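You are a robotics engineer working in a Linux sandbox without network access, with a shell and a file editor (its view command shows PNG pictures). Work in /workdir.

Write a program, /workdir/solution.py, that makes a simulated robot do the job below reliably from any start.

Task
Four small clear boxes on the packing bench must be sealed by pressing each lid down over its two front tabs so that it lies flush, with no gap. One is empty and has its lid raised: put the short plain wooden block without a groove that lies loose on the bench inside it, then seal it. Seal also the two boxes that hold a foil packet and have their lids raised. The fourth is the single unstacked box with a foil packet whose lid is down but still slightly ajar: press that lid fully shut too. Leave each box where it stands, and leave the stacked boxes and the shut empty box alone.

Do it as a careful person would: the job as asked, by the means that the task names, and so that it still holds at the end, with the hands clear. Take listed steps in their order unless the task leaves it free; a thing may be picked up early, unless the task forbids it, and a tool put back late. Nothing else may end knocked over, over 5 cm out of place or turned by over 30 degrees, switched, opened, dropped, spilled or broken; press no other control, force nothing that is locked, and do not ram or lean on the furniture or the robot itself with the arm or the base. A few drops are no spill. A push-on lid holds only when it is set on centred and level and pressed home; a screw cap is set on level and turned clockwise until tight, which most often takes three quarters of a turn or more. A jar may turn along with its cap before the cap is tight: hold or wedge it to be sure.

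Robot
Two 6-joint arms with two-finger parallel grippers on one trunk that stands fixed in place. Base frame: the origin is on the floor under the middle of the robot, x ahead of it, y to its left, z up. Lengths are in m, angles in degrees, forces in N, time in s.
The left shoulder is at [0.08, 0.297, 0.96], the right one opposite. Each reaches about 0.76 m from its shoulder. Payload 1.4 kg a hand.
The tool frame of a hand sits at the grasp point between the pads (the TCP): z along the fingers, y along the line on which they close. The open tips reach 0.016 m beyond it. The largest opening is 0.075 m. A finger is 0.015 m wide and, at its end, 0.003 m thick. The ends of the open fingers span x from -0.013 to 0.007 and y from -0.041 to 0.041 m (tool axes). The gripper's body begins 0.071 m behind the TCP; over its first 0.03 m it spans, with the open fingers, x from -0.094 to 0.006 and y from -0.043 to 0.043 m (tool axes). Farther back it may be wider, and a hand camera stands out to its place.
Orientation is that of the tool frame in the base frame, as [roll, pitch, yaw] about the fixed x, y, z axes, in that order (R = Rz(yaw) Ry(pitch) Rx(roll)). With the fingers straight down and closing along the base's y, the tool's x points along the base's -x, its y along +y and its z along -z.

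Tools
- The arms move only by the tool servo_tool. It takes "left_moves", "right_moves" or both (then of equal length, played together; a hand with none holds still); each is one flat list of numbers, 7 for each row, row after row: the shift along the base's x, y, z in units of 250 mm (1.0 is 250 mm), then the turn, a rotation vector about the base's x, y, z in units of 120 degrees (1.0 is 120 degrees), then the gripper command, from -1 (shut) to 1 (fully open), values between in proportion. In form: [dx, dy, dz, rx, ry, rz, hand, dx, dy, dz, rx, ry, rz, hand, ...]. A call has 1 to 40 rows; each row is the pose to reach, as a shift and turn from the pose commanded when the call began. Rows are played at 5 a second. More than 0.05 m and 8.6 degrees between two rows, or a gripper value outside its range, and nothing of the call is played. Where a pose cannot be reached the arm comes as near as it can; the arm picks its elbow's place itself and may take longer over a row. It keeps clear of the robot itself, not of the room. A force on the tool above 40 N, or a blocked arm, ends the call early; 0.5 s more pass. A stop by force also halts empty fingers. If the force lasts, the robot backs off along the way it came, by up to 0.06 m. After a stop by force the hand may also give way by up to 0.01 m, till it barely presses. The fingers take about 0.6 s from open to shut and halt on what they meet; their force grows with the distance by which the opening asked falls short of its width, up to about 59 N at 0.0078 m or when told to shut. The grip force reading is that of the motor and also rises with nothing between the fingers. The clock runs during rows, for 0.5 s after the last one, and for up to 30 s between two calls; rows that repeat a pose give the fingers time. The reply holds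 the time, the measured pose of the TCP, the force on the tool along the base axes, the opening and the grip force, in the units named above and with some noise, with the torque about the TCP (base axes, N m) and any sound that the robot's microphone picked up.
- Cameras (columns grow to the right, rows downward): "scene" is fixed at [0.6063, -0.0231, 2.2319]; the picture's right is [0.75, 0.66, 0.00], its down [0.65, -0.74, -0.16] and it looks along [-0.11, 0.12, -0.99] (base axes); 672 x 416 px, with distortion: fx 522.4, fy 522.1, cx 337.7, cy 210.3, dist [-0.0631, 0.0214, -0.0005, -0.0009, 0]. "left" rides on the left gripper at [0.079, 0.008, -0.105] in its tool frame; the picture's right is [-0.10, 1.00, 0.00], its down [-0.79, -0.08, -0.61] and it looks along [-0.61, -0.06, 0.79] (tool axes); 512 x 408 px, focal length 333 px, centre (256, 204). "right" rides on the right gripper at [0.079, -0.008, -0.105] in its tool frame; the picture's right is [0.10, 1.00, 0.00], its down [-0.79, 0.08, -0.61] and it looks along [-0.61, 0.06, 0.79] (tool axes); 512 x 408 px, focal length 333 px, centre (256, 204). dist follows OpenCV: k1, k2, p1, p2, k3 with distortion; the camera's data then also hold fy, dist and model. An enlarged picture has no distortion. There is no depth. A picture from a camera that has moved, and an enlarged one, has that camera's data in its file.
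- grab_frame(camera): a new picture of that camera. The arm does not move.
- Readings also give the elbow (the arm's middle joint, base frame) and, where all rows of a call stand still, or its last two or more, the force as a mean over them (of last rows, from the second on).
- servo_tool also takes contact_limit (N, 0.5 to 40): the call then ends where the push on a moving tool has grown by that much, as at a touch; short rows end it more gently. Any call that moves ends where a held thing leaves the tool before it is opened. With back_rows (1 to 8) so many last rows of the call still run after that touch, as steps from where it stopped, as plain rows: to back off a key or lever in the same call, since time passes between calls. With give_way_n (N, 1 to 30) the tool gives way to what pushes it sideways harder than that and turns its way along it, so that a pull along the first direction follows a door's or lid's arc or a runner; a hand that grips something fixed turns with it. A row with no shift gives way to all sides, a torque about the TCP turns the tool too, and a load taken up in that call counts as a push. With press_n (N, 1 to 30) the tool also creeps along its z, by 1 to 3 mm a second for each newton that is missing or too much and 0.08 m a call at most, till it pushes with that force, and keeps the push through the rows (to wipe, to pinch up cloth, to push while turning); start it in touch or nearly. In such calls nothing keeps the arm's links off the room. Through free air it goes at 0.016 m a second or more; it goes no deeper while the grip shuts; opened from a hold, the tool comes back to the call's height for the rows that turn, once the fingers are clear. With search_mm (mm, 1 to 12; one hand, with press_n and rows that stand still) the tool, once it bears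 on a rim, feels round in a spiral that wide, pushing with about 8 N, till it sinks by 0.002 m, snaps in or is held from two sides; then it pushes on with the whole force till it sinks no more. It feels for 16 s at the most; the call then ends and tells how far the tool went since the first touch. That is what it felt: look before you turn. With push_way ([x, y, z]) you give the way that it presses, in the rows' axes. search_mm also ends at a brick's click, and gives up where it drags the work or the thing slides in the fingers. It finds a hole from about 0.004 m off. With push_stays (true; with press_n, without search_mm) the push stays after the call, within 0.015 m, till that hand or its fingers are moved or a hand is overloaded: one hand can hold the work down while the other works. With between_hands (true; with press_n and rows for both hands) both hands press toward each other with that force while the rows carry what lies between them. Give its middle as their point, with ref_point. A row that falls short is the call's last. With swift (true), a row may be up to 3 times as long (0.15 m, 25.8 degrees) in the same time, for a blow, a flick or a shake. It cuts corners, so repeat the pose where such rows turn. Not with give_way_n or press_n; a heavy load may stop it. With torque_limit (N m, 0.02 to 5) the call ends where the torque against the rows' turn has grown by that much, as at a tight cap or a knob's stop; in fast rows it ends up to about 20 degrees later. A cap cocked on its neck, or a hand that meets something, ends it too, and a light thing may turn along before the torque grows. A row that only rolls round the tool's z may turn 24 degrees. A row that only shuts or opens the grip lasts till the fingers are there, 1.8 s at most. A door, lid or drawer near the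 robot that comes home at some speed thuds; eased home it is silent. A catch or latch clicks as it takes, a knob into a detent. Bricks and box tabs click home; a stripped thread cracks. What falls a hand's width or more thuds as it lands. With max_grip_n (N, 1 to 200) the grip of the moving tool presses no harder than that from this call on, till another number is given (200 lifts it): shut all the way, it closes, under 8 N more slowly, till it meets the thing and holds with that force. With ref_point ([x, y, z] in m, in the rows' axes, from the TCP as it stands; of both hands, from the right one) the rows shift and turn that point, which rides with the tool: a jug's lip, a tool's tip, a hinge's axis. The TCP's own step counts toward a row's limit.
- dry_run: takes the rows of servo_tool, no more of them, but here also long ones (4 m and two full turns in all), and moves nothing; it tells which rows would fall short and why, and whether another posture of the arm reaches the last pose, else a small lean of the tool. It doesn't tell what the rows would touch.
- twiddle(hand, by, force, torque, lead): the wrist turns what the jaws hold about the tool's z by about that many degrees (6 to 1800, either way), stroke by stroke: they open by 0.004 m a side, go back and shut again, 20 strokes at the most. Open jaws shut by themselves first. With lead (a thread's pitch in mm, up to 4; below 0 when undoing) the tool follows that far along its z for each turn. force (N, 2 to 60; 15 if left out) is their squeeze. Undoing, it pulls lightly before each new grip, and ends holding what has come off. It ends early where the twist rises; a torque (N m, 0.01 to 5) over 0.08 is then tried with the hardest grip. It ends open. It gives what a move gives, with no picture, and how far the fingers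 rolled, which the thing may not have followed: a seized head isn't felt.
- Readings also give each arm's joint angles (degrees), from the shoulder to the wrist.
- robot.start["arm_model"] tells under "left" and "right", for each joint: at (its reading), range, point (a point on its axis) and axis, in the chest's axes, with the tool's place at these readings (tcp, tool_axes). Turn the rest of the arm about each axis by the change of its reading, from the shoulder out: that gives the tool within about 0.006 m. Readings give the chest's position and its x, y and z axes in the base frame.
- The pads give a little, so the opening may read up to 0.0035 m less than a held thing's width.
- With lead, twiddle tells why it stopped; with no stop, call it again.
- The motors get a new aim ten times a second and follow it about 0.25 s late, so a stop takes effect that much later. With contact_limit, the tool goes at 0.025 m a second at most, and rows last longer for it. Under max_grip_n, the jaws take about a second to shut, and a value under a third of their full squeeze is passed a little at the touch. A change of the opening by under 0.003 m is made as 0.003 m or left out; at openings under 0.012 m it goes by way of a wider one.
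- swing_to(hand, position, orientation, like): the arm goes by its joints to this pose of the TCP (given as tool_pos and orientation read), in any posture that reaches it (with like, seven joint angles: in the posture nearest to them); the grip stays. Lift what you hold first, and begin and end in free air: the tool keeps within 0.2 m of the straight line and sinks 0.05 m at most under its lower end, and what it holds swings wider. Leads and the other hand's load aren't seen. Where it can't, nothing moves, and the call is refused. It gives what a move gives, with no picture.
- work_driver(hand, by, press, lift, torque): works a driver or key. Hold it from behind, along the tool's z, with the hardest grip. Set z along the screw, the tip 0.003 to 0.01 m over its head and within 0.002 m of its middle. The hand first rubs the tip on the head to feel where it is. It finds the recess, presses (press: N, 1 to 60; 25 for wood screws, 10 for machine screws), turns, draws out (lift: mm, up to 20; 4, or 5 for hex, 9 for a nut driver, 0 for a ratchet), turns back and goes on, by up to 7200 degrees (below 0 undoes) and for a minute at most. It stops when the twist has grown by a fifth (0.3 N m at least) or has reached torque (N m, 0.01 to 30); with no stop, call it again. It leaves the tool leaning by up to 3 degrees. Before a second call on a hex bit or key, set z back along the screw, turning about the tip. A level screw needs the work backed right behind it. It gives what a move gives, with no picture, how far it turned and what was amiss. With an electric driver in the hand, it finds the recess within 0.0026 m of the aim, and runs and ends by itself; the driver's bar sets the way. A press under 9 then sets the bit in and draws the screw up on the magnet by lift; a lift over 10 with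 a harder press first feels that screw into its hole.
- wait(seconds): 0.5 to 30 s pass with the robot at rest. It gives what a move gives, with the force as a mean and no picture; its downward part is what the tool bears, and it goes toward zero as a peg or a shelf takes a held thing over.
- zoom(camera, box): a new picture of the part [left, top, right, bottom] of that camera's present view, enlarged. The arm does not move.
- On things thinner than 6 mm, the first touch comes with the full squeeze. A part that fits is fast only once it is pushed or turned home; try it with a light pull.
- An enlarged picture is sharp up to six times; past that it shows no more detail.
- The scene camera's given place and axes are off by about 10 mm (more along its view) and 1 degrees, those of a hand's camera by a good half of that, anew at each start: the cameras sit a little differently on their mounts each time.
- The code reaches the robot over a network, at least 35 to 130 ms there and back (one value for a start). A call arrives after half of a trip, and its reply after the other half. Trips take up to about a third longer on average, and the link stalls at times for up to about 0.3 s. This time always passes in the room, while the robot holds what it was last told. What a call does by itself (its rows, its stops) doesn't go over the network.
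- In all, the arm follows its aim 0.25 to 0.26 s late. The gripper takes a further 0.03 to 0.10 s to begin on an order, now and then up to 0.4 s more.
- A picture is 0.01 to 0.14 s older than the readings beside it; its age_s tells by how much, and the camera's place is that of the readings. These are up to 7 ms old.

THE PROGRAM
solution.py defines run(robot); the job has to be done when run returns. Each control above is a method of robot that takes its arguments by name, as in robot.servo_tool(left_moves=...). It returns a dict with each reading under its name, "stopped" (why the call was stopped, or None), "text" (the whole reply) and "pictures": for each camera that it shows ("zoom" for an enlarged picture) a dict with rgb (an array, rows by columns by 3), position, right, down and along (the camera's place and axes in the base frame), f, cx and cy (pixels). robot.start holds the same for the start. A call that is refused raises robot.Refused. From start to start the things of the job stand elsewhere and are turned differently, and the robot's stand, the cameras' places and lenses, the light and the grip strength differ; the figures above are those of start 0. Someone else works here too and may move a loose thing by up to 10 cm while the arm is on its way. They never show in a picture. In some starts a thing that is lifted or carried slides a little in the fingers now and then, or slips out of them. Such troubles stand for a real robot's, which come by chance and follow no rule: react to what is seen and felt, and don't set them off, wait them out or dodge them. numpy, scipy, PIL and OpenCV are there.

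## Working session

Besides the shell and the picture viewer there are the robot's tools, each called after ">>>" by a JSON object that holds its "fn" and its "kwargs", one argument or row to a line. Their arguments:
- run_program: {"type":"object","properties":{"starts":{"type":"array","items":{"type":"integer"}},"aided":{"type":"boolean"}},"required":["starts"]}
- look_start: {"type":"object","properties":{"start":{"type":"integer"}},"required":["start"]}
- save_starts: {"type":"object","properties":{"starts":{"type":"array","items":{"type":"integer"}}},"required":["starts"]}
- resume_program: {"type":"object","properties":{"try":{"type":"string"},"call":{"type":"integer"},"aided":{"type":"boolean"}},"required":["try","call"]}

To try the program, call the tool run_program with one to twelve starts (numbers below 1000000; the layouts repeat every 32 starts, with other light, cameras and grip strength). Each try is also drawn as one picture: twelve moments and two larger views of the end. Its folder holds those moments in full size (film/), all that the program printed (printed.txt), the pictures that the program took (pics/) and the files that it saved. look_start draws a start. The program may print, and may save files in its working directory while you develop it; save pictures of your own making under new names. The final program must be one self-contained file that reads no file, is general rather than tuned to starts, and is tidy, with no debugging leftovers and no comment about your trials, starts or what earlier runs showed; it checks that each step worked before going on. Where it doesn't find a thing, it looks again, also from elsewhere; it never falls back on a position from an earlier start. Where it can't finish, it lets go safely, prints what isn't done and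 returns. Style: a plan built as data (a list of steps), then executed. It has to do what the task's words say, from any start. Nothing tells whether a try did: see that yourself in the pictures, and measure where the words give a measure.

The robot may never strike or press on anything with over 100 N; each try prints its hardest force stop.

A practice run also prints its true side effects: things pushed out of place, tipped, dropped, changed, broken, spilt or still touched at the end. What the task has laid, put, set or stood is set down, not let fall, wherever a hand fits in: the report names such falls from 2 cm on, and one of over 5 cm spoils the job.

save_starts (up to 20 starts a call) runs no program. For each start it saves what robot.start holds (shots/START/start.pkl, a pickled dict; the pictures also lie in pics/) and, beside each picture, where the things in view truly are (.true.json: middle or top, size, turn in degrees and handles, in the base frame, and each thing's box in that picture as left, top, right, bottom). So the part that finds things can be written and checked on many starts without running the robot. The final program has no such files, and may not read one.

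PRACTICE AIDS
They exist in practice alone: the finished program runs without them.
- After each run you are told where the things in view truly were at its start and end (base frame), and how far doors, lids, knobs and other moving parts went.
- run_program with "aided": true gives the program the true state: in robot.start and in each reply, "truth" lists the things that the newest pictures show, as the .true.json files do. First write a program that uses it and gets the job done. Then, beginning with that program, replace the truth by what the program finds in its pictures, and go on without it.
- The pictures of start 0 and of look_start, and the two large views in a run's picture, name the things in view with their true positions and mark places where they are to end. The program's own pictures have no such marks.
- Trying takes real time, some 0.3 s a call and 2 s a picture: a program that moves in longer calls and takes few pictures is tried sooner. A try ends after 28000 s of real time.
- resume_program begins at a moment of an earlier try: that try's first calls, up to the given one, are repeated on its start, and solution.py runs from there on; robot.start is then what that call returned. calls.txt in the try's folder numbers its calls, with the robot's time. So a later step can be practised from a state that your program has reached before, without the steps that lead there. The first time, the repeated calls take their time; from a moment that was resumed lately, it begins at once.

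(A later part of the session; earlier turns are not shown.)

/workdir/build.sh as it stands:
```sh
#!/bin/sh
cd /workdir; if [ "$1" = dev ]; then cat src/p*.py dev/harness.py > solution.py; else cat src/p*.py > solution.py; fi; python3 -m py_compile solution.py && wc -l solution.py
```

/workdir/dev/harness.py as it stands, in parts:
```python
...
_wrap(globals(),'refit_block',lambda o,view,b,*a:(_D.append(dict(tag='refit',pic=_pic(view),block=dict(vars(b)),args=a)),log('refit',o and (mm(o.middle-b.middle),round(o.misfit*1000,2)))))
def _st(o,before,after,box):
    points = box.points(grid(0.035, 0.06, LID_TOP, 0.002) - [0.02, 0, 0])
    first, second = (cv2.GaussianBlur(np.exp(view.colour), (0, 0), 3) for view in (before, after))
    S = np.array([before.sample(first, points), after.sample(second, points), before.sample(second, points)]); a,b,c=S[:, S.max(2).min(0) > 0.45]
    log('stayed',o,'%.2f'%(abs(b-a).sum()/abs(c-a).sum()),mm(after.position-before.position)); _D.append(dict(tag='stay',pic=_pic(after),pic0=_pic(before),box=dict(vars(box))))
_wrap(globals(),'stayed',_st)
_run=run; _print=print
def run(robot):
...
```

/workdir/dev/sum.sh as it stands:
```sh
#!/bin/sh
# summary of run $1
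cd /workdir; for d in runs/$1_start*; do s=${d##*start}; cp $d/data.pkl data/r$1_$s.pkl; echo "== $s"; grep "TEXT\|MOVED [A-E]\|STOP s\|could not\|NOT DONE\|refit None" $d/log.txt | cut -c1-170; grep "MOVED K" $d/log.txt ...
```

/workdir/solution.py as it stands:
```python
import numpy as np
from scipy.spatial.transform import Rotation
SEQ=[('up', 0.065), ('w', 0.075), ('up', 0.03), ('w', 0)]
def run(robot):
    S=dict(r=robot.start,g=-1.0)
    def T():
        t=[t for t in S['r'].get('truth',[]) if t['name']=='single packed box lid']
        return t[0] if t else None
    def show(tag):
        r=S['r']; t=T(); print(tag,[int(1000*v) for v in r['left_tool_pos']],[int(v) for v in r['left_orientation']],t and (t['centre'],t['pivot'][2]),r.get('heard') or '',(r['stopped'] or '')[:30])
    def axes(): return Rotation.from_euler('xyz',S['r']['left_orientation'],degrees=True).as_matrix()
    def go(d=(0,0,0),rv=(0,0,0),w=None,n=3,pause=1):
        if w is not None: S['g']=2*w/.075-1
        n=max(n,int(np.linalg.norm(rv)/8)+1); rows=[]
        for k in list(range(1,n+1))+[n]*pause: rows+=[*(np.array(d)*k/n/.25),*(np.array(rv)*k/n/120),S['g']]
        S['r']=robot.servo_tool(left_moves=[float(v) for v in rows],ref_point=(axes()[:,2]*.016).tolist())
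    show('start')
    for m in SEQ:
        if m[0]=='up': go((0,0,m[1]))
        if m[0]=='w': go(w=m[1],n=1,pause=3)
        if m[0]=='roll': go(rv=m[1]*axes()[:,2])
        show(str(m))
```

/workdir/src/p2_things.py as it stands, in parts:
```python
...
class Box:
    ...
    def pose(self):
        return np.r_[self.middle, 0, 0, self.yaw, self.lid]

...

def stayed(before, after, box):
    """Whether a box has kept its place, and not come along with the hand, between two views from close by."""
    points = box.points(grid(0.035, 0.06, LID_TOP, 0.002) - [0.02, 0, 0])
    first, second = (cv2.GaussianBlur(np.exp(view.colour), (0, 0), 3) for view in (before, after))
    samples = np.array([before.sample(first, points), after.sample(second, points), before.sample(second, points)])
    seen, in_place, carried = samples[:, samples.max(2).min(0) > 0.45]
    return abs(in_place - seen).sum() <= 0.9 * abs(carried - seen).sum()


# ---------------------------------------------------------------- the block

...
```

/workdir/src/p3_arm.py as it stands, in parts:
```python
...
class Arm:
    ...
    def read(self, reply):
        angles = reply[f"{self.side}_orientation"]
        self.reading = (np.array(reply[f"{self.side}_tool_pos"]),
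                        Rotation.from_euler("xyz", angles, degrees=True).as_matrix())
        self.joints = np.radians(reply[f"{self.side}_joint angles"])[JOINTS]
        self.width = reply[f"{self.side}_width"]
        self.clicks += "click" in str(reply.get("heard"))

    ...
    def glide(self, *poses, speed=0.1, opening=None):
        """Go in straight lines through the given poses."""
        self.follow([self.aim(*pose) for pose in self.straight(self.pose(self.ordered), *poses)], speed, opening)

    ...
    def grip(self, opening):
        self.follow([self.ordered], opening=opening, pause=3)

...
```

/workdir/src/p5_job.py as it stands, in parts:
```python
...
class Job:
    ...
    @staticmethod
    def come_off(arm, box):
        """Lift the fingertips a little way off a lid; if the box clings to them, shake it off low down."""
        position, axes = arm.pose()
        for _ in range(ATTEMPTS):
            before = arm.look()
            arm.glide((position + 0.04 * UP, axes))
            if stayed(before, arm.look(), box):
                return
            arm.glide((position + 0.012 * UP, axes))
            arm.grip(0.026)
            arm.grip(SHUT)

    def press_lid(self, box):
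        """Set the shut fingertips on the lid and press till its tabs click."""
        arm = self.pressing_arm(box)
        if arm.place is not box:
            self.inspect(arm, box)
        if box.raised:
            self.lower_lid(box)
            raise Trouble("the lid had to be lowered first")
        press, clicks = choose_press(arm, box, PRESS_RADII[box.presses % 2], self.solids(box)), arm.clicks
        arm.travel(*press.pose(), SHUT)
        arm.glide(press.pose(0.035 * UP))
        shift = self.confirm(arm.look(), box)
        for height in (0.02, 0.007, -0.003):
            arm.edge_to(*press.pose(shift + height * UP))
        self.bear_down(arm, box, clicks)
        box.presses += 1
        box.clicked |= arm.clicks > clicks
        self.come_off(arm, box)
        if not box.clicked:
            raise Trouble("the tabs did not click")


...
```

```bash
cd /workdir && python3 - <<'EOF'
import re
s=open('src/p2_things.py').read()
a=s.index('def stayed('); b=s.index('# ---------------------------------------------------------------- the block')
open('src/p2_things.py','w').write(s[:a]+s[b:])
s=open('src/p5_job.py').read()
a=s.index('    def come_off('); b=s.index('    def press_lid(')
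s=s[:a]+'''    def come_off(arm):
        """Lift the fingertips a little and open them while still low, so that a light box does not come along."""
        position, axes = arm.pose()
        arm.glide((position + 0.05 * UP, axes))
        arm.grip(OPEN)

'''+s[b:]
s=s.replace('self.come_off(arm, box)','self.come_off(arm)')
open('src/p5_job.py','w').write(s)
s=open('dev/harness.py').read()
a=s.index('def _st('); b=s.index('_run=run;')
open('dev/harness.py','w').write(s[:a]+s[b:])
EOF
./build.sh dev; cat dev/t_sweep.py | head -40
```

```text
1500 solution.py
import sys; sys.path.insert(0,'/workdir/dev')
from t_plan import *
for s in range(32):
    r=Stub(s); arms=[Arm(r,k) for k in ('left','right')]; B,K=world(s); o=''
    for k in 'EBA':
        C=[(a,choose_sweep(a,B[k],sol(B,k))) for a in arms]; a,c=min(C,key=lambda x:x[1].cost); b=B[k]
        P=np.array([c.position]+[b.behind_lid(an,c.detail,.003)-c.axes@TIP for an in np.linspace(b.lid,15*DEG,8)]); R=np.array([c.axes]*9)
        g=a.room(P,R,hand_balls(SHUT),sol(B,k)+b.body()).min(); own=a.room(c.position,c.axes,hand_balls(SHUT),b.cover())
        if c.cost>4.5 or g<.03: o+=' |%s %s c%.0f/%.0f t%.0f roll%.0f g%.0f own%.0f low%.0f'%(k,a.side[0],c.cost,max(x[1].cost for x in C),tl(c),a.solve(c.position,c.axes)[5]/DEG,1000*g,1000*own,1000*(lowest(P,R,SHUT).min()-BENCH))
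        if k=='E': b.lid=0
    if o: print(s,o)
```

>>> {"fn": "run_program", "kwargs": {
  "starts": [500028,500004,500046],
  "aided": true
}}

```text
start 500028: the program ran to its end; ended at 225 s after 122 calls; force stops 0; side effects: none; picture: runs/042_start500028/film.png
truly, at the start (base frame, m): highest block of the red basin middle [0.201, -0.072, 0.771], turned -83.0 degrees; reserve clear box top [0.359, -0.197, 0.763], turned -89.0 degrees; reserve clear box lid middle [0.413, -0.196, 0.841], turned to 85.0 degrees (shut 0.0, open 175.0); top box of the fourth front stack from the left li middle [0.393, 0.243, 0.841], turned to 80.0 degrees (shut 0.0, open 175.0); top box of the third front stack from the left lid middle [0.376, 0.023, 0.841], turned to 80.0 degrees (shut 0.0, open 175.0); single packed box lid middle [0.767, 0.065, 0.801], turned to 3.8 degrees (shut 0.0, open 175.0); reserve clear box middle [0.357, -0.197, 0.773], turned -89.0 degrees; boxed foil packet middle [0.347, 0.243, 0.775], turned -89.0 degrees; top box of the fourth front stack from the left middle [0.341, 0.243, 0.773], turned -89.0 degrees; boxed foil packet middle [0.324, 0.022, 0.775], turned -89.0 degrees; top box of the third front stack from the left middle [0.324, 0.022, 0.773], turned -89.0 degrees; square foil scrap middle [0.458, -0.168, 0.763], its own corners [[0.47, -0.15, 0.76], [0.438, -0.159, 0.76], [0.446, -0.186, 0.764], [0.478, -0.177, 0.765]], 100% lying open; loose foil packet middle [0.484, -0.102, 0.771], turned 0.0 degrees; half-round grooved block middle [0.572, -0.265, 0.9], turned 158.0 degrees; long foil scrap middle [0.424, 0.329, 0.761], its own corners [[0.41, 0.355, 0.76], [0.415, 0.3, 0.76], [0.438, 0.302, 0.76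], [0.433, 0.357, 0.76]], 100% lying open; grooved block middle [0.585, -0.236, 0.869], turned -1.0 degrees
truly, at the end (base frame, m): highest block of the red basin middle [0.364, -0.199, 0.775], turned -89.0 degrees; reserve clear box top [0.359, -0.197, 0.763], turned -89.0 degrees; reserve clear box lid middle [0.358, -0.197, 0.794], turned to -0.0 degrees (shut 0.0, open 175.0); top box of the fourth front stack from the left li middle [0.342, 0.243, 0.794], turned to -0.0 degrees (shut 0.0, open 175.0); top box of the third front stack from the left lid middle [0.325, 0.022, 0.794], turned to -0.0 degrees (shut 0.0, open 175.0); single packed box lid middle [0.776, 0.069, 0.797], turned to -0.0 degrees (shut 0.0, open 175.0); used foil sheet middle [0.412, 0.567, 0.761], its own corners [[0.5, 0.611, 0.776], [0.318, 0.589, 0.737], [0.324, 0.523, 0.747], [0.505, 0.545, 0.788]], 100% lying open; used foil sheet middle [0.44, 0.481, 0.777], its own corners [[0.383, 0.531, 0.771], [0.402, 0.411, 0.763], [0.487, 0.434, 0.785], [0.484, 0.55, 0.79]], 100% lying open
truly, parts that move: reserve clear box lid turns from 0 (shut) to 175 (open) degrees: 85 at the start, -0 to 85 on the way, -0 at the end; top box of the fourth front stack from the left li turns from 0 (shut) to 175 (open) degrees: 80 at the start, -0 to 80 on the way, -0 at the end; top box of the third front stack from the left lid turns from 0 (shut) to 175 (open) degrees: 80 at the start, -0 to 80 on the way, -0 at the end; single packed box lid turns from 0 (shut) to 175 (open) degrees: 3.8 at the start, -0 to 3.8 on the way, -0 at the end; empty clear box lid turns from 0 (shut) to 175 (open) degrees: 0 at the start, 0 to 0 on the way, 0 at the end; stacked clear box lid turns from 0 (shut) to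 175 (open) degrees: -0 at the start, -0 to -0 on the way, -0 at the end; stacked clear box lid turns from 0 (shut) to 175 (open) degrees: -0 at the start, -0 to -0 on the way, -0 at the end; stacked clear box lid turns from 0 (shut) to 175 (open) degrees: -0 at the start, -0 to -0 on the way, -0 at the end
END {'E': (-0.0, 0), 'B': (-0.0, 0), 'A': (-0.0, 0), 'C': (-0.0, 10)}
real 327 cpu 39

start 500004: the program ran to its end; ended at 217 s after 115 calls; force stops 0; side effects: none; picture: runs/042_start500004/film.png
truly, at the start (base frame, m): highest block of the red basin middle [0.433, -0.137, 0.771], turned -166.0 degrees; reserve clear box top [0.596, -0.099, 0.763], turned -52.0 degrees; reserve clear box lid middle [0.639, -0.066, 0.841], turned to 85.0 degrees (shut 0.0, open 175.0); top box of the fourth front stack from the left li middle [0.354, 0.27, 0.841], turned to 80.0 degrees (shut 0.0, open 175.0); top box of the third front stack from the left lid middle [0.475, 0.085, 0.841], turned to 80.0 degrees (shut 0.0, open 175.0); single packed box lid middle [0.759, 0.358, 0.801], turned to 3.8 degrees (shut 0.0, open 175.0); boxed foil packet middle [0.318, 0.242, 0.775], turned -52.0 degrees; top box of the fourth front stack from the left middle [0.314, 0.238, 0.773], turned -52.0 degrees; long foil scrap middle [0.327, 0.357, 0.761], its own corners [[0.3, 0.37, 0.76], [0.337, 0.329, 0.76], [0.354, 0.345, 0.76], [0.317, 0.385, 0.76]], 100% lying open; empty clear box lid middle [0.42, 0.411, 0.794], turned to 0.0 degrees (shut 0.0, open 175.0); empty clear box middle [0.419, 0.411, 0.774], turned -143.0 degrees; teal flowered mat middle [0.51, 0.308, 0.762], its own corners [[0.39, 0.31, 0.762], [0.47, 0.197, 0.762], [0.626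, 0.306, 0.762], [0.547, 0.419, 0.762]], 100% lying open; used foil sheet middle [0.372, 0.532, 0.821], its own corners [[0.34, 0.494, 0.824], [0.406, 0.52, 0.828], [0.41, 0.576, 0.83], [0.328, 0.538, 0.822]], 100% lying open; boxed foil packet middle [0.434, 0.053, 0.775], turned -52.0 degrees; crumpled foil wad middle [0.344, 0.499, 0.774], turned 3.0 degrees; used foil sheet middle [0.246, 0.488, 0.777], its own corners [[0.171, 0.493, 0.771], [0.259, 0.409, 0.763], [0.313, 0.479, 0.785], [0.24, 0.569, 0.79]], 100% lying open
truly, at the end (base frame, m): highest block of the red basin middle [0.598, -0.098, 0.775], turned 128.0 degrees; reserve clear box top [0.596, -0.099, 0.763], turned -52.0 degrees; reserve clear box lid middle [0.595, -0.1, 0.794], turned to -0.0 degrees (shut 0.0, open 175.0); top box of the fourth front stack from the left li middle [0.314, 0.239, 0.794], turned to -0.0 degrees (shut 0.0, open 175.0); top box of the third front stack from the left lid middle [0.435, 0.054, 0.794], turned to -0.0 degrees (shut 0.0, open 175.0); single packed box lid middle [0.767, 0.366, 0.797], turned to -0.0 degrees (shut 0.0, open 175.0); used foil sheet middle [0.181, 0.652, 0.799], its own corners [[0.165, 0.6, 0.799], [0.236, 0.642, 0.805], [0.209, 0.71, 0.788], [0.101, 0.653, 0.796]], 96% lying open; used foil sheet middle [0.172, 0.538, 0.761], its own corners [[0.215, 0.627, 0.776], [0.084, 0.499, 0.737], [0.129, 0.449, 0.747], [0.26, 0.578, 0.788]], 100% lying open; crumpled foil wad middle [0.146, 0.648, 0.772], turned -52.0 degrees; used foil sheet middle [0.268, 0.549, 0.799], its own corners [[0.192, 0.514, 0.771], [0.325, 0.472, 0.803], [0.381, 0.568, 0.807], [0.178, 0.644, 0.814]], 90% lying open; used foil sheet middle [0.246, 0.488, 0.777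], its own corners [[0.171, 0.493, 0.771], [0.259, 0.409, 0.763], [0.313, 0.479, 0.785], [0.24, 0.569, 0.79]], 100% lying open; used foil sheet middle [0.159, 0.702, 0.786], its own corners [[0.15, 0.646, 0.81], [0.221, 0.691, 0.797], [0.186, 0.784, 0.784], [0.071, 0.71, 0.787]], 92% lying open; used foil sheet middle [0.3, 0.588, 0.813], its own corners [[0.205, 0.592, 0.805], [0.376, 0.535, 0.812], [0.406, 0.589, 0.816], [0.21, 0.653, 0.811]], 99% lying open; used foil sheet middle [0.092, 0.738, 0.782], its own corners [[0.1, 0.796, 0.77], [0.034, 0.736, 0.795], [0.081, 0.68, 0.781], [0.15, 0.741, 0.767]], 100% lying open; used foil sheet middle [0.043, 0.753, 0.788], its own corners [[-0.047, 0.754, 0.816], [0.07, 0.685, 0.77], [0.129, 0.756, 0.766], [0.017, 0.819, 0.775]], 89% lying open; long dark foil sheet across the heap's middle middle [0.323, 0.629, 0.819], its own corners [[0.204, 0.65, 0.816], [0.398, 0.548, 0.812], [0.452, 0.611, 0.816], [0.231, 0.711, 0.832]], 92% lying open
truly, parts that move: reserve clear box lid turns from 0 (shut) to 175 (open) degrees: 85 at the start, -0 to 85 on the way, -0 at the end; top box of the fourth front stack from the left li turns from 0 (shut) to 175 (open) degrees: 80 at the start, -0 to 80 on the way, -0 at the end; top box of the third front stack from the left lid turns from 0 (shut) to 175 (open) degrees: 80 at the start, -0 to 80 on the way, -0 at the end; single packed box lid turns from 0 (shut) to 175 (open) degrees: 3.8 at the start, -0 to 3.8 on the way, -0 at the end; empty clear box lid turns from 0 (shut) to 175 (open) degrees: 0 at the start, 0 to 0 on the way, 0 at the end; stacked clear box lid turns from 0 (shut) to 175 (open) degrees: -0 at the start, -0 to -0 on the way, -0 at the end; stacked clear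 box lid turns from 0 (shut) to 175 (open) degrees: -0 at the start, -0 to -0 on the way, -0 at the end; stacked clear box lid turns from 0 (shut) to 175 (open) degrees: -0 at the start, -0 to -0 on the way, -0 at the end
END {'E': (-0.0, 0), 'B': (-0.0, 0), 'A': (-0.0, 0), 'C': (-0.0, 11)}
real 246 cpu 35

start 500046: the program ran to its end; ended at 217 s after 121 calls; force stops 0; side effects: none; picture: runs/042_start500046/film.png
truly, at the start (base frame, m): highest block of the red basin middle [0.229, -0.111, 0.771], turned 74.0 degrees; reserve clear box top [0.382, -0.048, 0.763], turned -88.0 degrees; reserve clear box lid middle [0.436, -0.046, 0.841], turned to 85.0 degrees (shut 0.0, open 175.0); top box of the fourth front stack from the left li middle [0.409, 0.393, 0.841], turned to 80.0 degrees (shut 0.0, open 175.0); top box of the third front stack from the left lid middle [0.395, 0.173, 0.841], turned to 80.0 degrees (shut 0.0, open 175.0); single packed box lid middle [0.786, 0.221, 0.801], turned to 3.8 degrees (shut 0.0, open 175.0); reserve clear box middle [0.38, -0.048, 0.773], turned -88.0 degrees; boxed foil packet middle [0.343, 0.171, 0.775], turned -88.0 degrees; boxed foil packet middle [0.363, 0.392, 0.775], turned -88.0 degrees; top box of the third front stack from the left middle [0.344, 0.171, 0.773], turned -88.0 degrees; top box of the fourth front stack from the left middle [0.358, 0.392, 0.773], turned -88.0 degrees; square foil scrap middle [0.48, -0.017, 0.763], its own corners [[0.492, 0.001, 0.76], [0.46, -0.009, 0.76], [0.468, -0.036, 0.764], [0.5, -0.026, 0.765]], 100% lying open; loose foil packet middle [0.505, 0.049, 0.771], turned 1.0 degrees; half-round grooved block middle [0.596, -0.112, 0.9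], turned 158.0 degrees; grooved block middle [0.553, -0.204, 0.883], turned -94.0 degrees; half-round grooved block middle [0.557, -0.209, 0.9], turned -100.0 degrees
truly, at the end (base frame, m): highest block of the red basin middle [0.386, -0.05, 0.775], turned 92.0 degrees; reserve clear box top [0.382, -0.048, 0.763], turned -88.0 degrees; reserve clear box lid middle [0.381, -0.048, 0.794], turned to -0.0 degrees (shut 0.0, open 175.0); top box of the fourth front stack from the left li middle [0.358, 0.392, 0.794], turned to -0.0 degrees (shut 0.0, open 175.0); top box of the third front stack from the left lid middle [0.344, 0.171, 0.794], turned to -0.0 degrees (shut 0.0, open 175.0); single packed box lid middle [0.801, 0.217, 0.797], turned to -0.0 degrees (shut 0.0, open 175.0); boxed foil packet middle [0.363, 0.392, 0.775], turned -88.0 degrees; top box of the fourth front stack from the left middle [0.357, 0.392, 0.773], turned -88.0 degrees
truly, parts that move: reserve clear box lid turns from 0 (shut) to 175 (open) degrees: 85 at the start, -0 to 85 on the way, -0 at the end; top box of the fourth front stack from the left li turns from 0 (shut) to 175 (open) degrees: 80 at the start, -0 to 80 on the way, -0 at the end; top box of the third front stack from the left lid turns from 0 (shut) to 175 (open) degrees: 80 at the start, -0 to 80 on the way, -0 at the end; single packed box lid turns from 0 (shut) to 175 (open) degrees: 3.8 at the start, -0 to 3.8 on the way, -0 at the end; empty clear box lid turns from 0 (shut) to 175 (open) degrees: 0 at the start, 0 to 0 on the way, 0 at the end; stacked clear box lid turns from 0 (shut) to 175 (open) degrees: -0 at the start, -0 to -0 on the way, -0 at the end; stacked clear box lid turns from 0 (shut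) to 175 (open) degrees: -0 at the start, -0 to -0 on the way, -0 at the end; stacked clear box lid turns from 0 (shut) to 175 (open) degrees: -0 at the start, -0 to -0 on the way, -0 at the end
END {'E': (-0.0, 0), 'B': (-0.0, 0), 'A': (-0.0, 1), 'C': (-0.0, 15)}
real 276 cpu 37
```

```bash
cd /workdir && dev/sum.sh 042; tail -16 runs/042_start500028/log.txt | cut -c1-200
```

```text
== 500004
205.4    MOVED C [7 9 0] z 0.79
39.2:0.813 44.5:0.825 46.4:0.826 48.1:0.808 49.4:0.795 50.5:0.782 52.2:0.775 54.6:0.775 
E 0.43(0.000) E 0.44(-0.007) E 0.32(0.056) B 0.40(0.004) B 0.26(0.067) A 0.35(-0.000) A 0.28(0.047) C 0.30(0.052) 
E:3.8 E:-0.0 B:3.8 B:-0.0 A:3.8 A:-0.0 C:-0.0 pushes 4
== 500028
204.8    MOVED C [ 5 -1  0] z 0.79
208.2    MOVED C [1 3 0] z 0.79
212.0    MOVED C [3 4 0] z 0.79
39.4:0.774 40.6:0.809 44.6:0.82 47.5:0.82 49.1:0.81 50.3:0.794 51.5:0.78 53.1:0.775 
E 0.41(-0.001) E 0.42(-0.013) E 0.34(0.051) B 0.36(-0.001) B 0.29(0.061) A 0.31(0.000) A 0.28(0.050) C 0.28(0.052) 
E:3.8 E:3.1 E:-0.0 B:3.8 B:-0.0 A:3.8 A:-0.0 C:-0.0 pushes 6
== 500046
202.3    MOVED C [3 0 0] z 0.79
205.2    MOVED C [10 -2  0] z 0.79
37.8:0.814 40.6:0.823 42.3:0.818 43.9:0.808 45.0:0.793 46.2:0.779 47.7:0.775 
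E 0.44(0.005) E 0.44(0.002) E 0.28(0.068) B 0.34(0.000) B 0.25(0.076) A 0.33(-0.000) A 0.27(0.062) C 0.21(0.056) 
E:3.8 E:-0.0 B:3.8 B:3.0 B:-0.0 A:3.8 A:2.8 A:-0.0 C:-0.0 pushes 6
192.1 fit C tint 0.052 0.28 d [14  1 14] [ 0.1 -0.2 -0.3] lid 3.8 dist 0.34 dep 59
192.1   insp left err (array([-5,  5,  4]), 0.7, 3.8) dq [-0.   1.   1.3  1.9  2.8  0.8] [-7 -3  6] mount [ 0  5 -1]
198.1 shift [ 0 -1  0]
199.8   edge left [0.73  0.071 0.837] off [3 1 2] [-0.1 -0.2  0.1] tilt 47 lag [ 0.3  0.6  0.3 -0.3  0.4  0.1] F [3.7, -0.8, 1.1]
201.0   edge left [0.73  0.071 0.824] off [ 1  1 -3] [-0.   0.   0.1] tilt 47 lag [ 0.4  0.1  0.6 -0.1  0.4  0. ] F [3.1, -0.4, 0.1]
202.0   edge left [0.73  0.071 0.814] off [ 1 -1  6] [-0.2 -0.4 -0. ] tilt 47 lag [ 0.4  0.4  0.8 -0.2  0.5 -0.1] F [4.7, -0.6, 1.2]
204.8    MOVED C [ 5 -1  0] z 0.79
204.8   push tip [748  70 809] q [ 17.9  77.7  33.8  15.8  99.4 104.5] lag [ 0.1  1.  -1.9  4.1 -0.3 -0.3] F [14.0, -4.1, -1.0] [-0.0, -0.0, -0.0, 3.4]
208.2    MOVED C [1 3 0] z 0.79
208.2   push tip [746  71 808] q [ 17.9  77.3  34.3  16.2  99.6 104.3] lag [ 0.1  1.4 -2.4  3.7 -0.5 -0.1] F [-9.6, 3.5, 1.7] [-0.0, -0.0, -0.0, 3.5]
212.0    MOVED C [3 4 0] z 0.79
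212.0    LID C 3.5 -> -0.0
212.0    HEARD click STOP None
212.0   push tip [745  73 806] q [ 17.8  80.   27.6  22.2  99.7 104.3] lag [ 0.2 -1.3  4.3 -2.3 -0.6 -0.1] F [-13.7, 3.8, 2.8] [-0.0, -0.0, -0.0, -0.0]
215.4 >> done: press home the lid of the ajar box
224.6 >> done: clear the hands
```

```bash
cd /workdir && ./build.sh && python3 -m pyflakes solution.py 2>&1 | head; awk 'length>120' solution.py | wc -l; grep -c HARNESS solution.py; cp solution.py dev/solution_043.py
```

```text
1425 solution.py
python3.13: No module named pyflakes
0
0
```

>>> {"fn": "run_program", "kwargs": {
  "starts": [700008,700018,700030,700042,700049,700055,700088,700108,700127,700149,700185,700214]
}}

```text
start 700008: the program ran to its end; ended at 266 s after 143 calls; force stops 1, the hardest at 40 N; side effects: none; picture: runs/043_start700008/film.png
truly, at the start (base frame, m): highest block of the red basin middle [0.482, -0.131, 0.771], turned -38.0 degrees; reserve clear box top [0.656, -0.101, 0.763], turned -50.0 degrees; reserve clear box lid middle [0.697, -0.066, 0.841], turned to 85.0 degrees (shut 0.0, open 175.0); top box of the fourth front stack from the left li middle [0.401, 0.26, 0.841], turned to 80.0 degrees (shut 0.0, open 175.0); top box of the third front stack from the left lid middle [0.528, 0.079, 0.841], turned to 80.0 degrees (shut 0.0, open 175.0); single packed box lid middle [0.803, 0.361, 0.801], turned to 3.8 degrees (shut 0.0, open 175.0); boxed foil packet middle [0.366, 0.23, 0.775], turned -50.0 degrees; top box of the fourth front stack from the left middle [0.362, 0.227, 0.773], turned -50.0 degrees; long foil scrap middle [0.371, 0.346, 0.761], its own corners [[0.344, 0.358, 0.76], [0.382, 0.318, 0.76], [0.399, 0.334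, 0.76], [0.36, 0.374, 0.76]], 100% lying open; boxed foil packet middle [0.488, 0.046, 0.775], turned -50.0 degrees; top box of the third front stack from the left middle [0.489, 0.046, 0.773], turned -50.0 degrees; empty clear box lid middle [0.462, 0.403, 0.794], turned to 0.0 degrees (shut 0.0, open 175.0); empty clear box middle [0.462, 0.403, 0.774], turned -141.0 degrees; used foil sheet middle [0.286, 0.474, 0.777], its own corners [[0.211, 0.476, 0.771], [0.302, 0.395, 0.763], [0.353, 0.467, 0.785], [0.277, 0.555, 0.79]], 100% lying open; teal flowered mat middle [0.555, 0.303, 0.762], its own corners [[0.436, 0.301, 0.762], [0.52, 0.19, 0.762], [0.672, 0.304, 0.762], [0.589, 0.415, 0.762]], 100% lying open; used foil sheet middle [0.41, 0.522, 0.821], its own corners [[0.38, 0.483, 0.824], [0.445, 0.511, 0.828], [0.447, 0.568, 0.83], [0.366, 0.527, 0.822]], 100% lying open
truly, at the end (base frame, m): highest block of the red basin middle [0.661, -0.098, 0.775], turned -48.0 degrees; reserve clear box top [0.661, -0.099, 0.763], turned -49.0 degrees; reserve clear box lid middle [0.66, -0.099, 0.794], turned to -0.0 degrees (shut 0.0, open 175.0); top box of the fourth front stack from the left li middle [0.363, 0.227, 0.794], turned to -0.0 degrees (shut 0.0, open 175.0); top box of the third front stack from the left lid middle [0.49, 0.047, 0.794], turned to -0.0 degrees (shut 0.0, open 175.0); single packed box lid middle [0.82, 0.398, 0.796], turned to -0.0 degrees (shut 0.0, open 175.0); used foil sheet middle [0.216, 0.636, 0.799], its own corners [[0.201, 0.583, 0.799], [0.271, 0.628, 0.805], [0.242, 0.695, 0.788], [0.135, 0.635, 0.796]], 96% lying open; used foil sheet middle [0.192, 0.685, 0.786], its own corners [[0.185, 0.629, 0.81], [0.255, 0.676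, 0.797], [0.217, 0.768, 0.784], [0.104, 0.69, 0.787]], 92% lying open; used foil sheet middle [0.075, 0.733, 0.788], its own corners [[-0.016, 0.73, 0.816], [0.103, 0.665, 0.77], [0.16, 0.738, 0.766], [0.047, 0.798, 0.775]], 89% lying open; used foil sheet middle [0.124, 0.719, 0.782], its own corners [[0.13, 0.777, 0.77], [0.066, 0.715, 0.795], [0.115, 0.661, 0.781], [0.182, 0.724, 0.767]], 100% lying open; used foil sheet middle [0.211, 0.522, 0.761], its own corners [[0.25, 0.612, 0.776], [0.124, 0.479, 0.737], [0.17, 0.432, 0.747], [0.297, 0.564, 0.788]], 100% lying open; used foil sheet middle [0.305, 0.536, 0.799], its own corners [[0.231, 0.498, 0.771], [0.365, 0.461, 0.803], [0.418, 0.559, 0.807], [0.213, 0.627, 0.814]], 90% lying open; used foil sheet middle [0.337, 0.576, 0.813], its own corners [[0.242, 0.576, 0.805], [0.414, 0.526, 0.812], [0.443, 0.58, 0.816], [0.245, 0.638, 0.811]], 99% lying open; used foil sheet middle [0.286, 0.474, 0.777], its own corners [[0.211, 0.476, 0.771], [0.302, 0.395, 0.763], [0.353, 0.467, 0.785], [0.277, 0.555, 0.79]], 100% lying open; used foil sheet middle [0.165, 0.786, 0.789], its own corners [[0.084, 0.766, 0.788], [0.245, 0.777, 0.778], [0.245, 0.805, 0.787], [0.084, 0.796, 0.78]], 91% lying open; long dark foil sheet across the heap's middle middle [0.358, 0.617, 0.819], its own corners [[0.239, 0.635, 0.816], [0.436, 0.539, 0.812], [0.488, 0.603, 0.816], [0.264, 0.696, 0.832]], 92% lying open
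truly, parts that move: reserve clear box lid turns from 0 (shut) to 175 (open) degrees: 85 at the start, -0 to 85 on the way, -0 at the end; top box of the fourth front stack from the left li turns from 0 (shut) to 175 (open) degrees: 80 at the start, -0 to 80 on the way, -0 at the end; top box of the third front stack from the left lid turns from 0 (shut) to 175 (open) degrees: 80 at the start, -0 to 80 on the way, -0 at the end; single packed box lid turns from 0 (shut) to 175 (open) degrees: 3.8 at the start, -0 to 3.8 on the way, -0 at the end; empty clear box lid turns from 0 (shut) to 175 (open) degrees: 0 at the start, 0 to 0 on the way, 0 at the end; stacked clear box lid turns from 0 (shut) to 175 (open) degrees: -0 at the start, -0 to -0 on the way, -0 at the end; stacked clear box lid turns from 0 (shut) to 175 (open) degrees: -0 at the start, -0 to -0 on the way, -0 at the end; stacked clear box lid turns from 0 (shut) to 175 (open) degrees: -0 at the start, -0 to -0 on the way, -0 at the end
done: look over the bench
done: put the block into the empty box
done: lower the lid of the empty box
done: press home the lid of the empty box
done: lower the lid of the first open box
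done: press home the lid of the first open box
done: lower the lid of the second open box
the left arm did not finish its move (stopped in row 4 (left hand): the force on the tool passed its limit at 40 N (the readings are from after the stop); the commanded pose is now the measured one)
done: press home the lid of the second open box
could not press home the lid of the ajar box: the tabs did not click
done: press home the lid of the ajar box
done: clear the hands

start 700018: the program ran to its end; ended at 204 s after 113 calls; force stops 0; side effects: none; picture: runs/043_start700018/film.png
truly, at the start (base frame, m): highest block of the red basin middle [0.53, -0.17, 0.771], turned 130.0 degrees; reserve clear box top [0.659, -0.141, 0.763], turned -52.0 degrees; reserve clear box lid middle [0.701, -0.108, 0.841], turned to 85.0 degrees (shut 0.0, open 175.0); top box of the fourth front stack from the left li middle [0.416, 0.228, 0.841], turned to 80.0 degrees (shut 0.0, open 175.0); top box of the third front stack from the left lid middle [0.537, 0.043, 0.841], turned to 80.0 degrees (shut 0.0, open 175.0); single packed box lid middle [0.822, 0.316, 0.801], turned to 3.8 degrees (shut 0.0, open 175.0); boxed foil packet middle [0.38, 0.199, 0.775], turned -52.0 degrees; top box of the fourth front stack from the left middle [0.376, 0.196, 0.773], turned -52.0 degrees; long foil scrap middle [0.389, 0.315, 0.761], its own corners [[0.362, 0.327, 0.76], [0.399, 0.287, 0.76], [0.416, 0.302, 0.76], [0.379, 0.343, 0.76]], 100% lying open; used foil sheet middle [0.308, 0.445, 0.777], its own corners [[0.233, 0.45, 0.771], [0.321, 0.366, 0.763], [0.375, 0.436, 0.785], [0.302, 0.527, 0.79]], 100% lying open; empty clear box lid middle [0.482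, 0.368, 0.794], turned to 0.0 degrees (shut 0.0, open 175.0); boxed foil packet middle [0.497, 0.011, 0.775], turned -52.0 degrees; empty clear box middle [0.482, 0.369, 0.774], turned -143.0 degrees; top box of the third front stack from the left middle [0.497, 0.011, 0.773], turned -52.0 degrees; crumpled foil wad middle [0.407, 0.457, 0.774], turned 3.0 degrees; used foil sheet middle [0.33, 0.506, 0.799], its own corners [[0.254, 0.471, 0.771], [0.387, 0.43, 0.803], [0.443, 0.526, 0.807], [0.24, 0.601, 0.814]], 90% lying open
truly, at the end (base frame, m): highest block of the red basin middle [0.663, -0.141, 0.775], turned 127.0 degrees; reserve clear box top [0.659, -0.141, 0.763], turned -52.0 degrees; reserve clear box lid middle [0.658, -0.142, 0.794], turned to -0.0 degrees (shut 0.0, open 175.0); top box of the fourth front stack from the left li middle [0.377, 0.196, 0.794], turned to -0.0 degrees (shut 0.0, open 175.0); top box of the third front stack from the left lid middle [0.498, 0.011, 0.794], turned to -0.0 degrees (shut 0.0, open 175.0); single packed box lid middle [0.825, 0.323, 0.797], turned to -0.0 degrees (shut 0.0, open 175.0); used foil sheet middle [0.243, 0.609, 0.799], its own corners [[0.227, 0.557, 0.799], [0.298, 0.6, 0.805], [0.271, 0.668, 0.788], [0.163, 0.611, 0.796]], 96% lying open; used foil sheet middle [0.105, 0.711, 0.788], its own corners [[0.015, 0.711, 0.816], [0.132, 0.642, 0.77], [0.191, 0.714, 0.766], [0.079, 0.776, 0.775]], 89% lying open; used foil sheet middle [0.154, 0.696, 0.782], its own corners [[0.162, 0.753, 0.77], [0.096, 0.693, 0.795], [0.143, 0.637, 0.781], [0.212, 0.698, 0.767]], 100% lying open; used foil sheet middle [0.221, 0.659, 0.786], its own corners [[0.212, 0.603, 0.81], [0.283, 0.649, 0.797], [0.248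, 0.741, 0.784], [0.133, 0.667, 0.787]], 92% lying open; used foil sheet middle [0.234, 0.495, 0.761], its own corners [[0.277, 0.584, 0.776], [0.146, 0.456, 0.737], [0.191, 0.407, 0.747], [0.322, 0.535, 0.788]], 100% lying open; used foil sheet middle [0.33, 0.506, 0.799], its own corners [[0.254, 0.471, 0.771], [0.387, 0.43, 0.803], [0.443, 0.526, 0.807], [0.24, 0.601, 0.814]], 90% lying open; used foil sheet middle [0.308, 0.445, 0.777], its own corners [[0.233, 0.45, 0.771], [0.321, 0.366, 0.763], [0.375, 0.436, 0.785], [0.302, 0.527, 0.79]], 100% lying open; used foil sheet middle [0.362, 0.546, 0.813], its own corners [[0.267, 0.549, 0.805], [0.438, 0.493, 0.812], [0.468, 0.546, 0.816], [0.272, 0.611, 0.811]], 99% lying open; used foil sheet middle [0.197, 0.761, 0.789], its own corners [[0.116, 0.744, 0.788], [0.277, 0.749, 0.778], [0.278, 0.777, 0.787], [0.116, 0.773, 0.78]], 91% lying open; used foil sheet middle [0.154, 0.77, 0.772], its own corners [[0.041, 0.784, 0.793], [0.179, 0.658, 0.77], [0.268, 0.756, 0.769], [0.126, 0.883, 0.762]], 100% lying open
truly, parts that move: reserve clear box lid turns from 0 (shut) to 175 (open) degrees: 85 at the start, -0 to 85 on the way, -0 at the end; top box of the fourth front stack from the left li turns from 0 (shut) to 175 (open) degrees: 80 at the start, -0 to 80 on the way, -0 at the end; top box of the third front stack from the left lid turns from 0 (shut) to 175 (open) degrees: 80 at the start, -0 to 80 on the way, -0 at the end; single packed box lid turns from 0 (shut) to 175 (open) degrees: 3.8 at the start, -0 to 3.8 on the way, -0 at the end; empty clear box lid turns from 0 (shut) to 175 (open) degrees: 0 at the start, 0 to 0 on the way, 0 at the end; stacked clear box lid turns from 0 (shut) to 175 (open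) degrees: -0 at the start, -0 to -0 on the way, -0 at the end; stacked clear box lid turns from 0 (shut) to 175 (open) degrees: -0 at the start, -0 to -0 on the way, -0 at the end; stacked clear box lid turns from 0 (shut) to 175 (open) degrees: -0 at the start, -0 to -0 on the way, -0 at the end
done: look over the bench
done: put the block into the empty box
done: lower the lid of the empty box
done: press home the lid of the empty box
done: lower the lid of the first open box
done: press home the lid of the first open box
done: lower the lid of the second open box
done: press home the lid of the second open box
done: press home the lid of the ajar box
done: clear the hands

start 700030: the program ran to its end; ended at 243 s after 126 calls; force stops 0; side effects: none; picture: runs/043_start700030/film.png
truly, at the start (base frame, m): highest block of the red basin middle [0.458, -0.065, 0.771], turned -34.0 degrees; reserve clear box top [0.654, -0.044, 0.763], turned -52.0 degrees; reserve clear box lid middle [0.696, -0.011, 0.841], turned to 85.0 degrees (shut 0.0, open 175.0); top box of the fourth front stack from the left li middle [0.398, 0.302, 0.841], turned to 80.0 degrees (shut 0.0, open 175.0); top box of the third front stack from the left lid middle [0.537, 0.13, 0.841], turned to 80.0 degrees (shut 0.0, open 175.0); single packed box lid middle [0.792, 0.431, 0.801], turned to 3.8 degrees (shut 0.0, open 175.0); boxed foil packet middle [0.365, 0.27, 0.775], turned -46.0 degrees; top box of the fourth front stack from the left middle [0.361, 0.266, 0.773], turned -46.0 degrees; long foil scrap middle [0.362, 0.386, 0.761], its own corners [[0.334, 0.396, 0.76], [0.375, 0.359, 0.76], [0.39, 0.376, 0.76], [0.349, 0.413, 0.76]], 100%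 lying open; empty clear box lid middle [0.449, 0.448, 0.794], turned to 0.0 degrees (shut 0.0, open 175.0); boxed foil packet middle [0.5, 0.094, 0.775], turned -46.0 degrees; empty clear box middle [0.449, 0.449, 0.774], turned -137.0 degrees; top box of the third front stack from the left middle [0.501, 0.095, 0.773], turned -46.0 degrees; used foil sheet middle [0.269, 0.507, 0.777], its own corners [[0.193, 0.505, 0.771], [0.29, 0.43, 0.763], [0.336, 0.505, 0.785], [0.254, 0.588, 0.79]], 100% lying open; teal flowered mat middle [0.549, 0.355, 0.762], its own corners [[0.43, 0.346, 0.762], [0.521, 0.241, 0.762], [0.666, 0.365, 0.762], [0.574, 0.47, 0.762]], 100% lying open; used foil sheet middle [0.389, 0.564, 0.821], its own corners [[0.361, 0.523, 0.824], [0.424, 0.556, 0.828], [0.423, 0.612, 0.83], [0.345, 0.566, 0.822]], 100% lying open
truly, at the end (base frame, m): highest block of the red basin middle [0.668, -0.03, 0.775], turned -54.0 degrees; reserve clear box top [0.655, -0.043, 0.763], turned -52.0 degrees; reserve clear box lid middle [0.654, -0.044, 0.794], turned to -0.0 degrees (shut 0.0, open 175.0); top box of the fourth front stack from the left li middle [0.362, 0.267, 0.794], turned to -0.0 degrees (shut 0.0, open 175.0); top box of the third front stack from the left lid middle [0.501, 0.095, 0.794], turned to -0.0 degrees (shut 0.0, open 175.0); single packed box lid middle [0.8, 0.449, 0.797], turned to -0.0 degrees (shut 0.0, open 175.0); used foil sheet middle [0.187, 0.664, 0.799], its own corners [[0.177, 0.61, 0.799], [0.243, 0.66, 0.805], [0.209, 0.725, 0.788], [0.107, 0.657, 0.796]], 96% lying open; used foil sheet middle [0.19, 0.55, 0.761], its own corners [[0.223, 0.643, 0.776], [0.106, 0.502, 0.737], [0.156, 0.457, 0.747], [0.273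, 0.598, 0.788]], 100% lying open; used foil sheet middle [0.284, 0.571, 0.799], its own corners [[0.212, 0.528, 0.771], [0.348, 0.5, 0.803], [0.395, 0.601, 0.807], [0.185, 0.656, 0.814]], 90% lying open; used foil sheet middle [0.269, 0.507, 0.777], its own corners [[0.193, 0.505, 0.771], [0.29, 0.43, 0.763], [0.336, 0.505, 0.785], [0.254, 0.588, 0.79]], 100% lying open; used foil sheet middle [0.16, 0.711, 0.786], its own corners [[0.157, 0.655, 0.81], [0.223, 0.707, 0.797], [0.179, 0.796, 0.784], [0.072, 0.711, 0.787]], 92% lying open; used foil sheet middle [0.312, 0.613, 0.813], its own corners [[0.217, 0.607, 0.805], [0.393, 0.568, 0.812], [0.417, 0.624, 0.816], [0.216, 0.668, 0.811]], 99% lying open; used foil sheet middle [0.09, 0.741, 0.782], its own corners [[0.092, 0.799, 0.77], [0.033, 0.733, 0.795], [0.085, 0.682, 0.781], [0.148, 0.749, 0.767]], 100% lying open; used foil sheet middle [0.04, 0.751, 0.788], its own corners [[-0.05, 0.742, 0.816], [0.073, 0.685, 0.77], [0.124, 0.763, 0.766], [0.007, 0.814, 0.775]], 89% lying open; long dark foil sheet across the heap's middle middle [0.331, 0.655, 0.819], its own corners [[0.21, 0.665, 0.816], [0.413, 0.582, 0.812], [0.461, 0.651, 0.816], [0.231, 0.728, 0.832]], 92% lying open; used foil sheet middle [0.389, 0.564, 0.821], its own corners [[0.361, 0.523, 0.824], [0.424, 0.556, 0.828], [0.423, 0.612, 0.83], [0.345, 0.566, 0.822]], 100% lying open
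truly, parts that move: reserve clear box lid turns from 0 (shut) to 175 (open) degrees: 85 at the start, -0 to 85 on the way, -0 at the end; top box of the fourth front stack from the left li turns from 0 (shut) to 175 (open) degrees: 80 at the start, -0 to 80 on the way, -0 at the end; top box of the third front stack from the left lid turns from 0 (shut) to 175 (open) degrees: 80 at the start, -0 to 80 on the way, -0 at the end; single packed box lid turns from 0 (shut) to 175 (open) degrees: 3.8 at the start, -0 to 3.8 on the way, -0 at the end; empty clear box lid turns from 0 (shut) to 175 (open) degrees: 0 at the start, 0 to 0 on the way, 0 at the end; stacked clear box lid turns from 0 (shut) to 175 (open) degrees: -0 at the start, -0 to -0 on the way, -0 at the end; stacked clear box lid turns from 0 (shut) to 175 (open) degrees: -0 at the start, -0 to -0 on the way, -0 at the end; stacked clear box lid turns from 0 (shut) to 175 (open) degrees: -0 at the start, -0 to -0 on the way, -0 at the end
done: look over the bench
done: put the block into the empty box
done: lower the lid of the empty box
done: press home the lid of the empty box
done: lower the lid of the first open box
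done: press home the lid of the first open box
done: lower the lid of the second open box
done: press home the lid of the second open box
done: press home the lid of the ajar box
done: clear the hands

start 700042: the program ran to its end; ended at 259 s after 136 calls; force stops 0; side effects: none; picture: runs/043_start700042/film.png
truly, at the start (base frame, m): highest block of the red basin middle [0.474, -0.178, 0.771], turned -79.0 degrees; reserve clear box top [0.617, -0.094, 0.763], turned -49.0 degrees; reserve clear box lid middle [0.657, -0.058, 0.841], turned to 85.0 degrees (shut 0.0, open 175.0); top box of the fourth front stack from the left li middle [0.359, 0.265, 0.841], turned to 80.0 degrees (shut 0.0, open 175.0); top box of the third front stack from the left lid middle [0.487, 0.085, 0.841], turned to 80.0 degrees (shut 0.0, open 175.0); single packed box lid middle [0.76, 0.37, 0.801], turned to 3.8 degrees (shut 0.0, open 175.0); boxed foil packet middle [0.324, 0.235, 0.775], turned -49.0 degrees; top box of the fourth front stack from the left middle [0.32, 0.231, 0.773], turned -49.0 degrees; long foil scrap middle [0.328, 0.351, 0.761], its own corners [[0.3, 0.362, 0.76], [0.339, 0.323, 0.76], [0.355, 0.339, 0.76], [0.316, 0.378, 0.76]], 100% lying open; boxed foil packet middle [0.448, 0.051, 0.775], turned -49.0 degrees; top box of the third front stack from the left middle [0.449, 0.052, 0.773], turned -49.0 degrees; empty clear box lid middle [0.418, 0.408, 0.794], turned to 0.0 degrees (shut 0.0, open 175.0); empty clear box middle [0.418, 0.409, 0.774], turned -140.0 degrees; teal flowered mat middle [0.512, 0.309, 0.762], its own corners [[0.393, 0.307, 0.762], [0.478, 0.197, 0.762], [0.629, 0.312, 0.762], [0.545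, 0.422, 0.762]], 100% lying open; used foil sheet middle [0.241, 0.478, 0.777], its own corners [[0.166, 0.48, 0.771], [0.258, 0.399, 0.763], [0.309, 0.472, 0.785], [0.232, 0.559, 0.79]], 100% lying open; used foil sheet middle [0.365, 0.527, 0.821], its own corners [[0.335, 0.488, 0.824], [0.4, 0.516, 0.828], [0.402, 0.573, 0.83], [0.321, 0.531, 0.822]], 100% lying open
truly, at the end (base frame, m): highest block of the red basin middle [0.622, -0.086, 0.775], turned -48.0 degrees; reserve clear box top [0.617, -0.094, 0.763], turned -49.0 degrees; reserve clear box lid middle [0.616, -0.095, 0.794], turned to -0.0 degrees (shut 0.0, open 175.0); top box of the fourth front stack from the left li middle [0.32, 0.232, 0.794], turned to -0.0 degrees (shut 0.0, open 175.0); top box of the third front stack from the left lid middle [0.449, 0.052, 0.794], turned to -0.0 degrees (shut 0.0, open 175.0); single packed box lid middle [0.767, 0.378, 0.797], turned to -0.0 degrees (shut 0.0, open 175.0); used foil sheet middle [0.169, 0.639, 0.799], its own corners [[0.156, 0.586, 0.799], [0.225, 0.632, 0.805], [0.195, 0.698, 0.788], [0.089, 0.637, 0.796]], 96% lying open; used foil sheet middle [0.166, 0.525, 0.761], its own corners [[0.204, 0.615, 0.776], [0.079, 0.482, 0.737], [0.126, 0.434, 0.747], [0.251, 0.568, 0.788]], 100% lying open; used foil sheet middle [0.26, 0.54, 0.799], its own corners [[0.186, 0.501, 0.771], [0.321, 0.466, 0.803], [0.373, 0.564, 0.807], [0.167, 0.63, 0.814]], 90% lying open; used foil sheet middle [0.145, 0.688, 0.786], its own corners [[0.138, 0.632, 0.81], [0.208, 0.68, 0.797], [0.169, 0.771, 0.784], [0.057, 0.692, 0.787]], 92% lying open; used foil sheet middle [0.291, 0.58, 0.813], its own corners [[0.196, 0.58, 0.805], [0.369, 0.531, 0.812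], [0.397, 0.585, 0.816], [0.198, 0.641, 0.811]], 99% lying open; used foil sheet middle [0.241, 0.478, 0.777], its own corners [[0.166, 0.48, 0.771], [0.258, 0.399, 0.763], [0.309, 0.472, 0.785], [0.232, 0.559, 0.79]], 100% lying open; used foil sheet middle [0.077, 0.721, 0.782], its own corners [[0.082, 0.779, 0.77], [0.019, 0.717, 0.795], [0.069, 0.663, 0.781], [0.135, 0.726, 0.767]], 100% lying open; used foil sheet middle [0.028, 0.734, 0.788], its own corners [[-0.063, 0.731, 0.816], [0.057, 0.667, 0.77], [0.113, 0.741, 0.766], [-0.001, 0.799, 0.775]], 89% lying open; long dark foil sheet across the heap's middle middle [0.312, 0.622, 0.819], its own corners [[0.192, 0.638, 0.816], [0.39, 0.544, 0.812], [0.442, 0.609, 0.816], [0.217, 0.7, 0.832]], 92% lying open; used foil sheet middle [0.117, 0.788, 0.789], its own corners [[0.036, 0.768, 0.788], [0.198, 0.78, 0.778], [0.197, 0.808, 0.787], [0.036, 0.797, 0.78]], 91% lying open
truly, parts that move: reserve clear box lid turns from 0 (shut) to 175 (open) degrees: 85 at the start, -0 to 85 on the way, -0 at the end; top box of the fourth front stack from the left li turns from 0 (shut) to 175 (open) degrees: 80 at the start, -0 to 80 on the way, -0 at the end; top box of the third front stack from the left lid turns from 0 (shut) to 175 (open) degrees: 80 at the start, -0 to 80 on the way, -0 at the end; single packed box lid turns from 0 (shut) to 175 (open) degrees: 3.8 at the start, -0 to 3.8 on the way, -0 at the end; empty clear box lid turns from 0 (shut) to 175 (open) degrees: 0 at the start, 0 to 0 on the way, 0 at the end; stacked clear box lid turns from 0 (shut) to 175 (open) degrees: -0 at the start, -0 to -0 on the way, -0 at the end; stacked clear box lid turns from 0 (shut) to 175 (open) degrees: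 -0 at the start, -0 to -0 on the way, -0 at the end; stacked clear box lid turns from 0 (shut) to 175 (open) degrees: -0 at the start, -0 to -0 on the way, -0 at the end
done: look over the bench
done: put the block into the empty box
could not lower the lid of the empty box: the box does not seem to be where it was
done: lower the lid of the empty box
done: press home the lid of the empty box
done: lower the lid of the first open box
done: press home the lid of the first open box
done: lower the lid of the second open box
done: press home the lid of the second open box
done: press home the lid of the ajar box
done: clear the hands

start 700049: the program ran to its end; ended at 223 s after 120 calls; force stops 0; side effects: none; picture: runs/043_start700049/film.png
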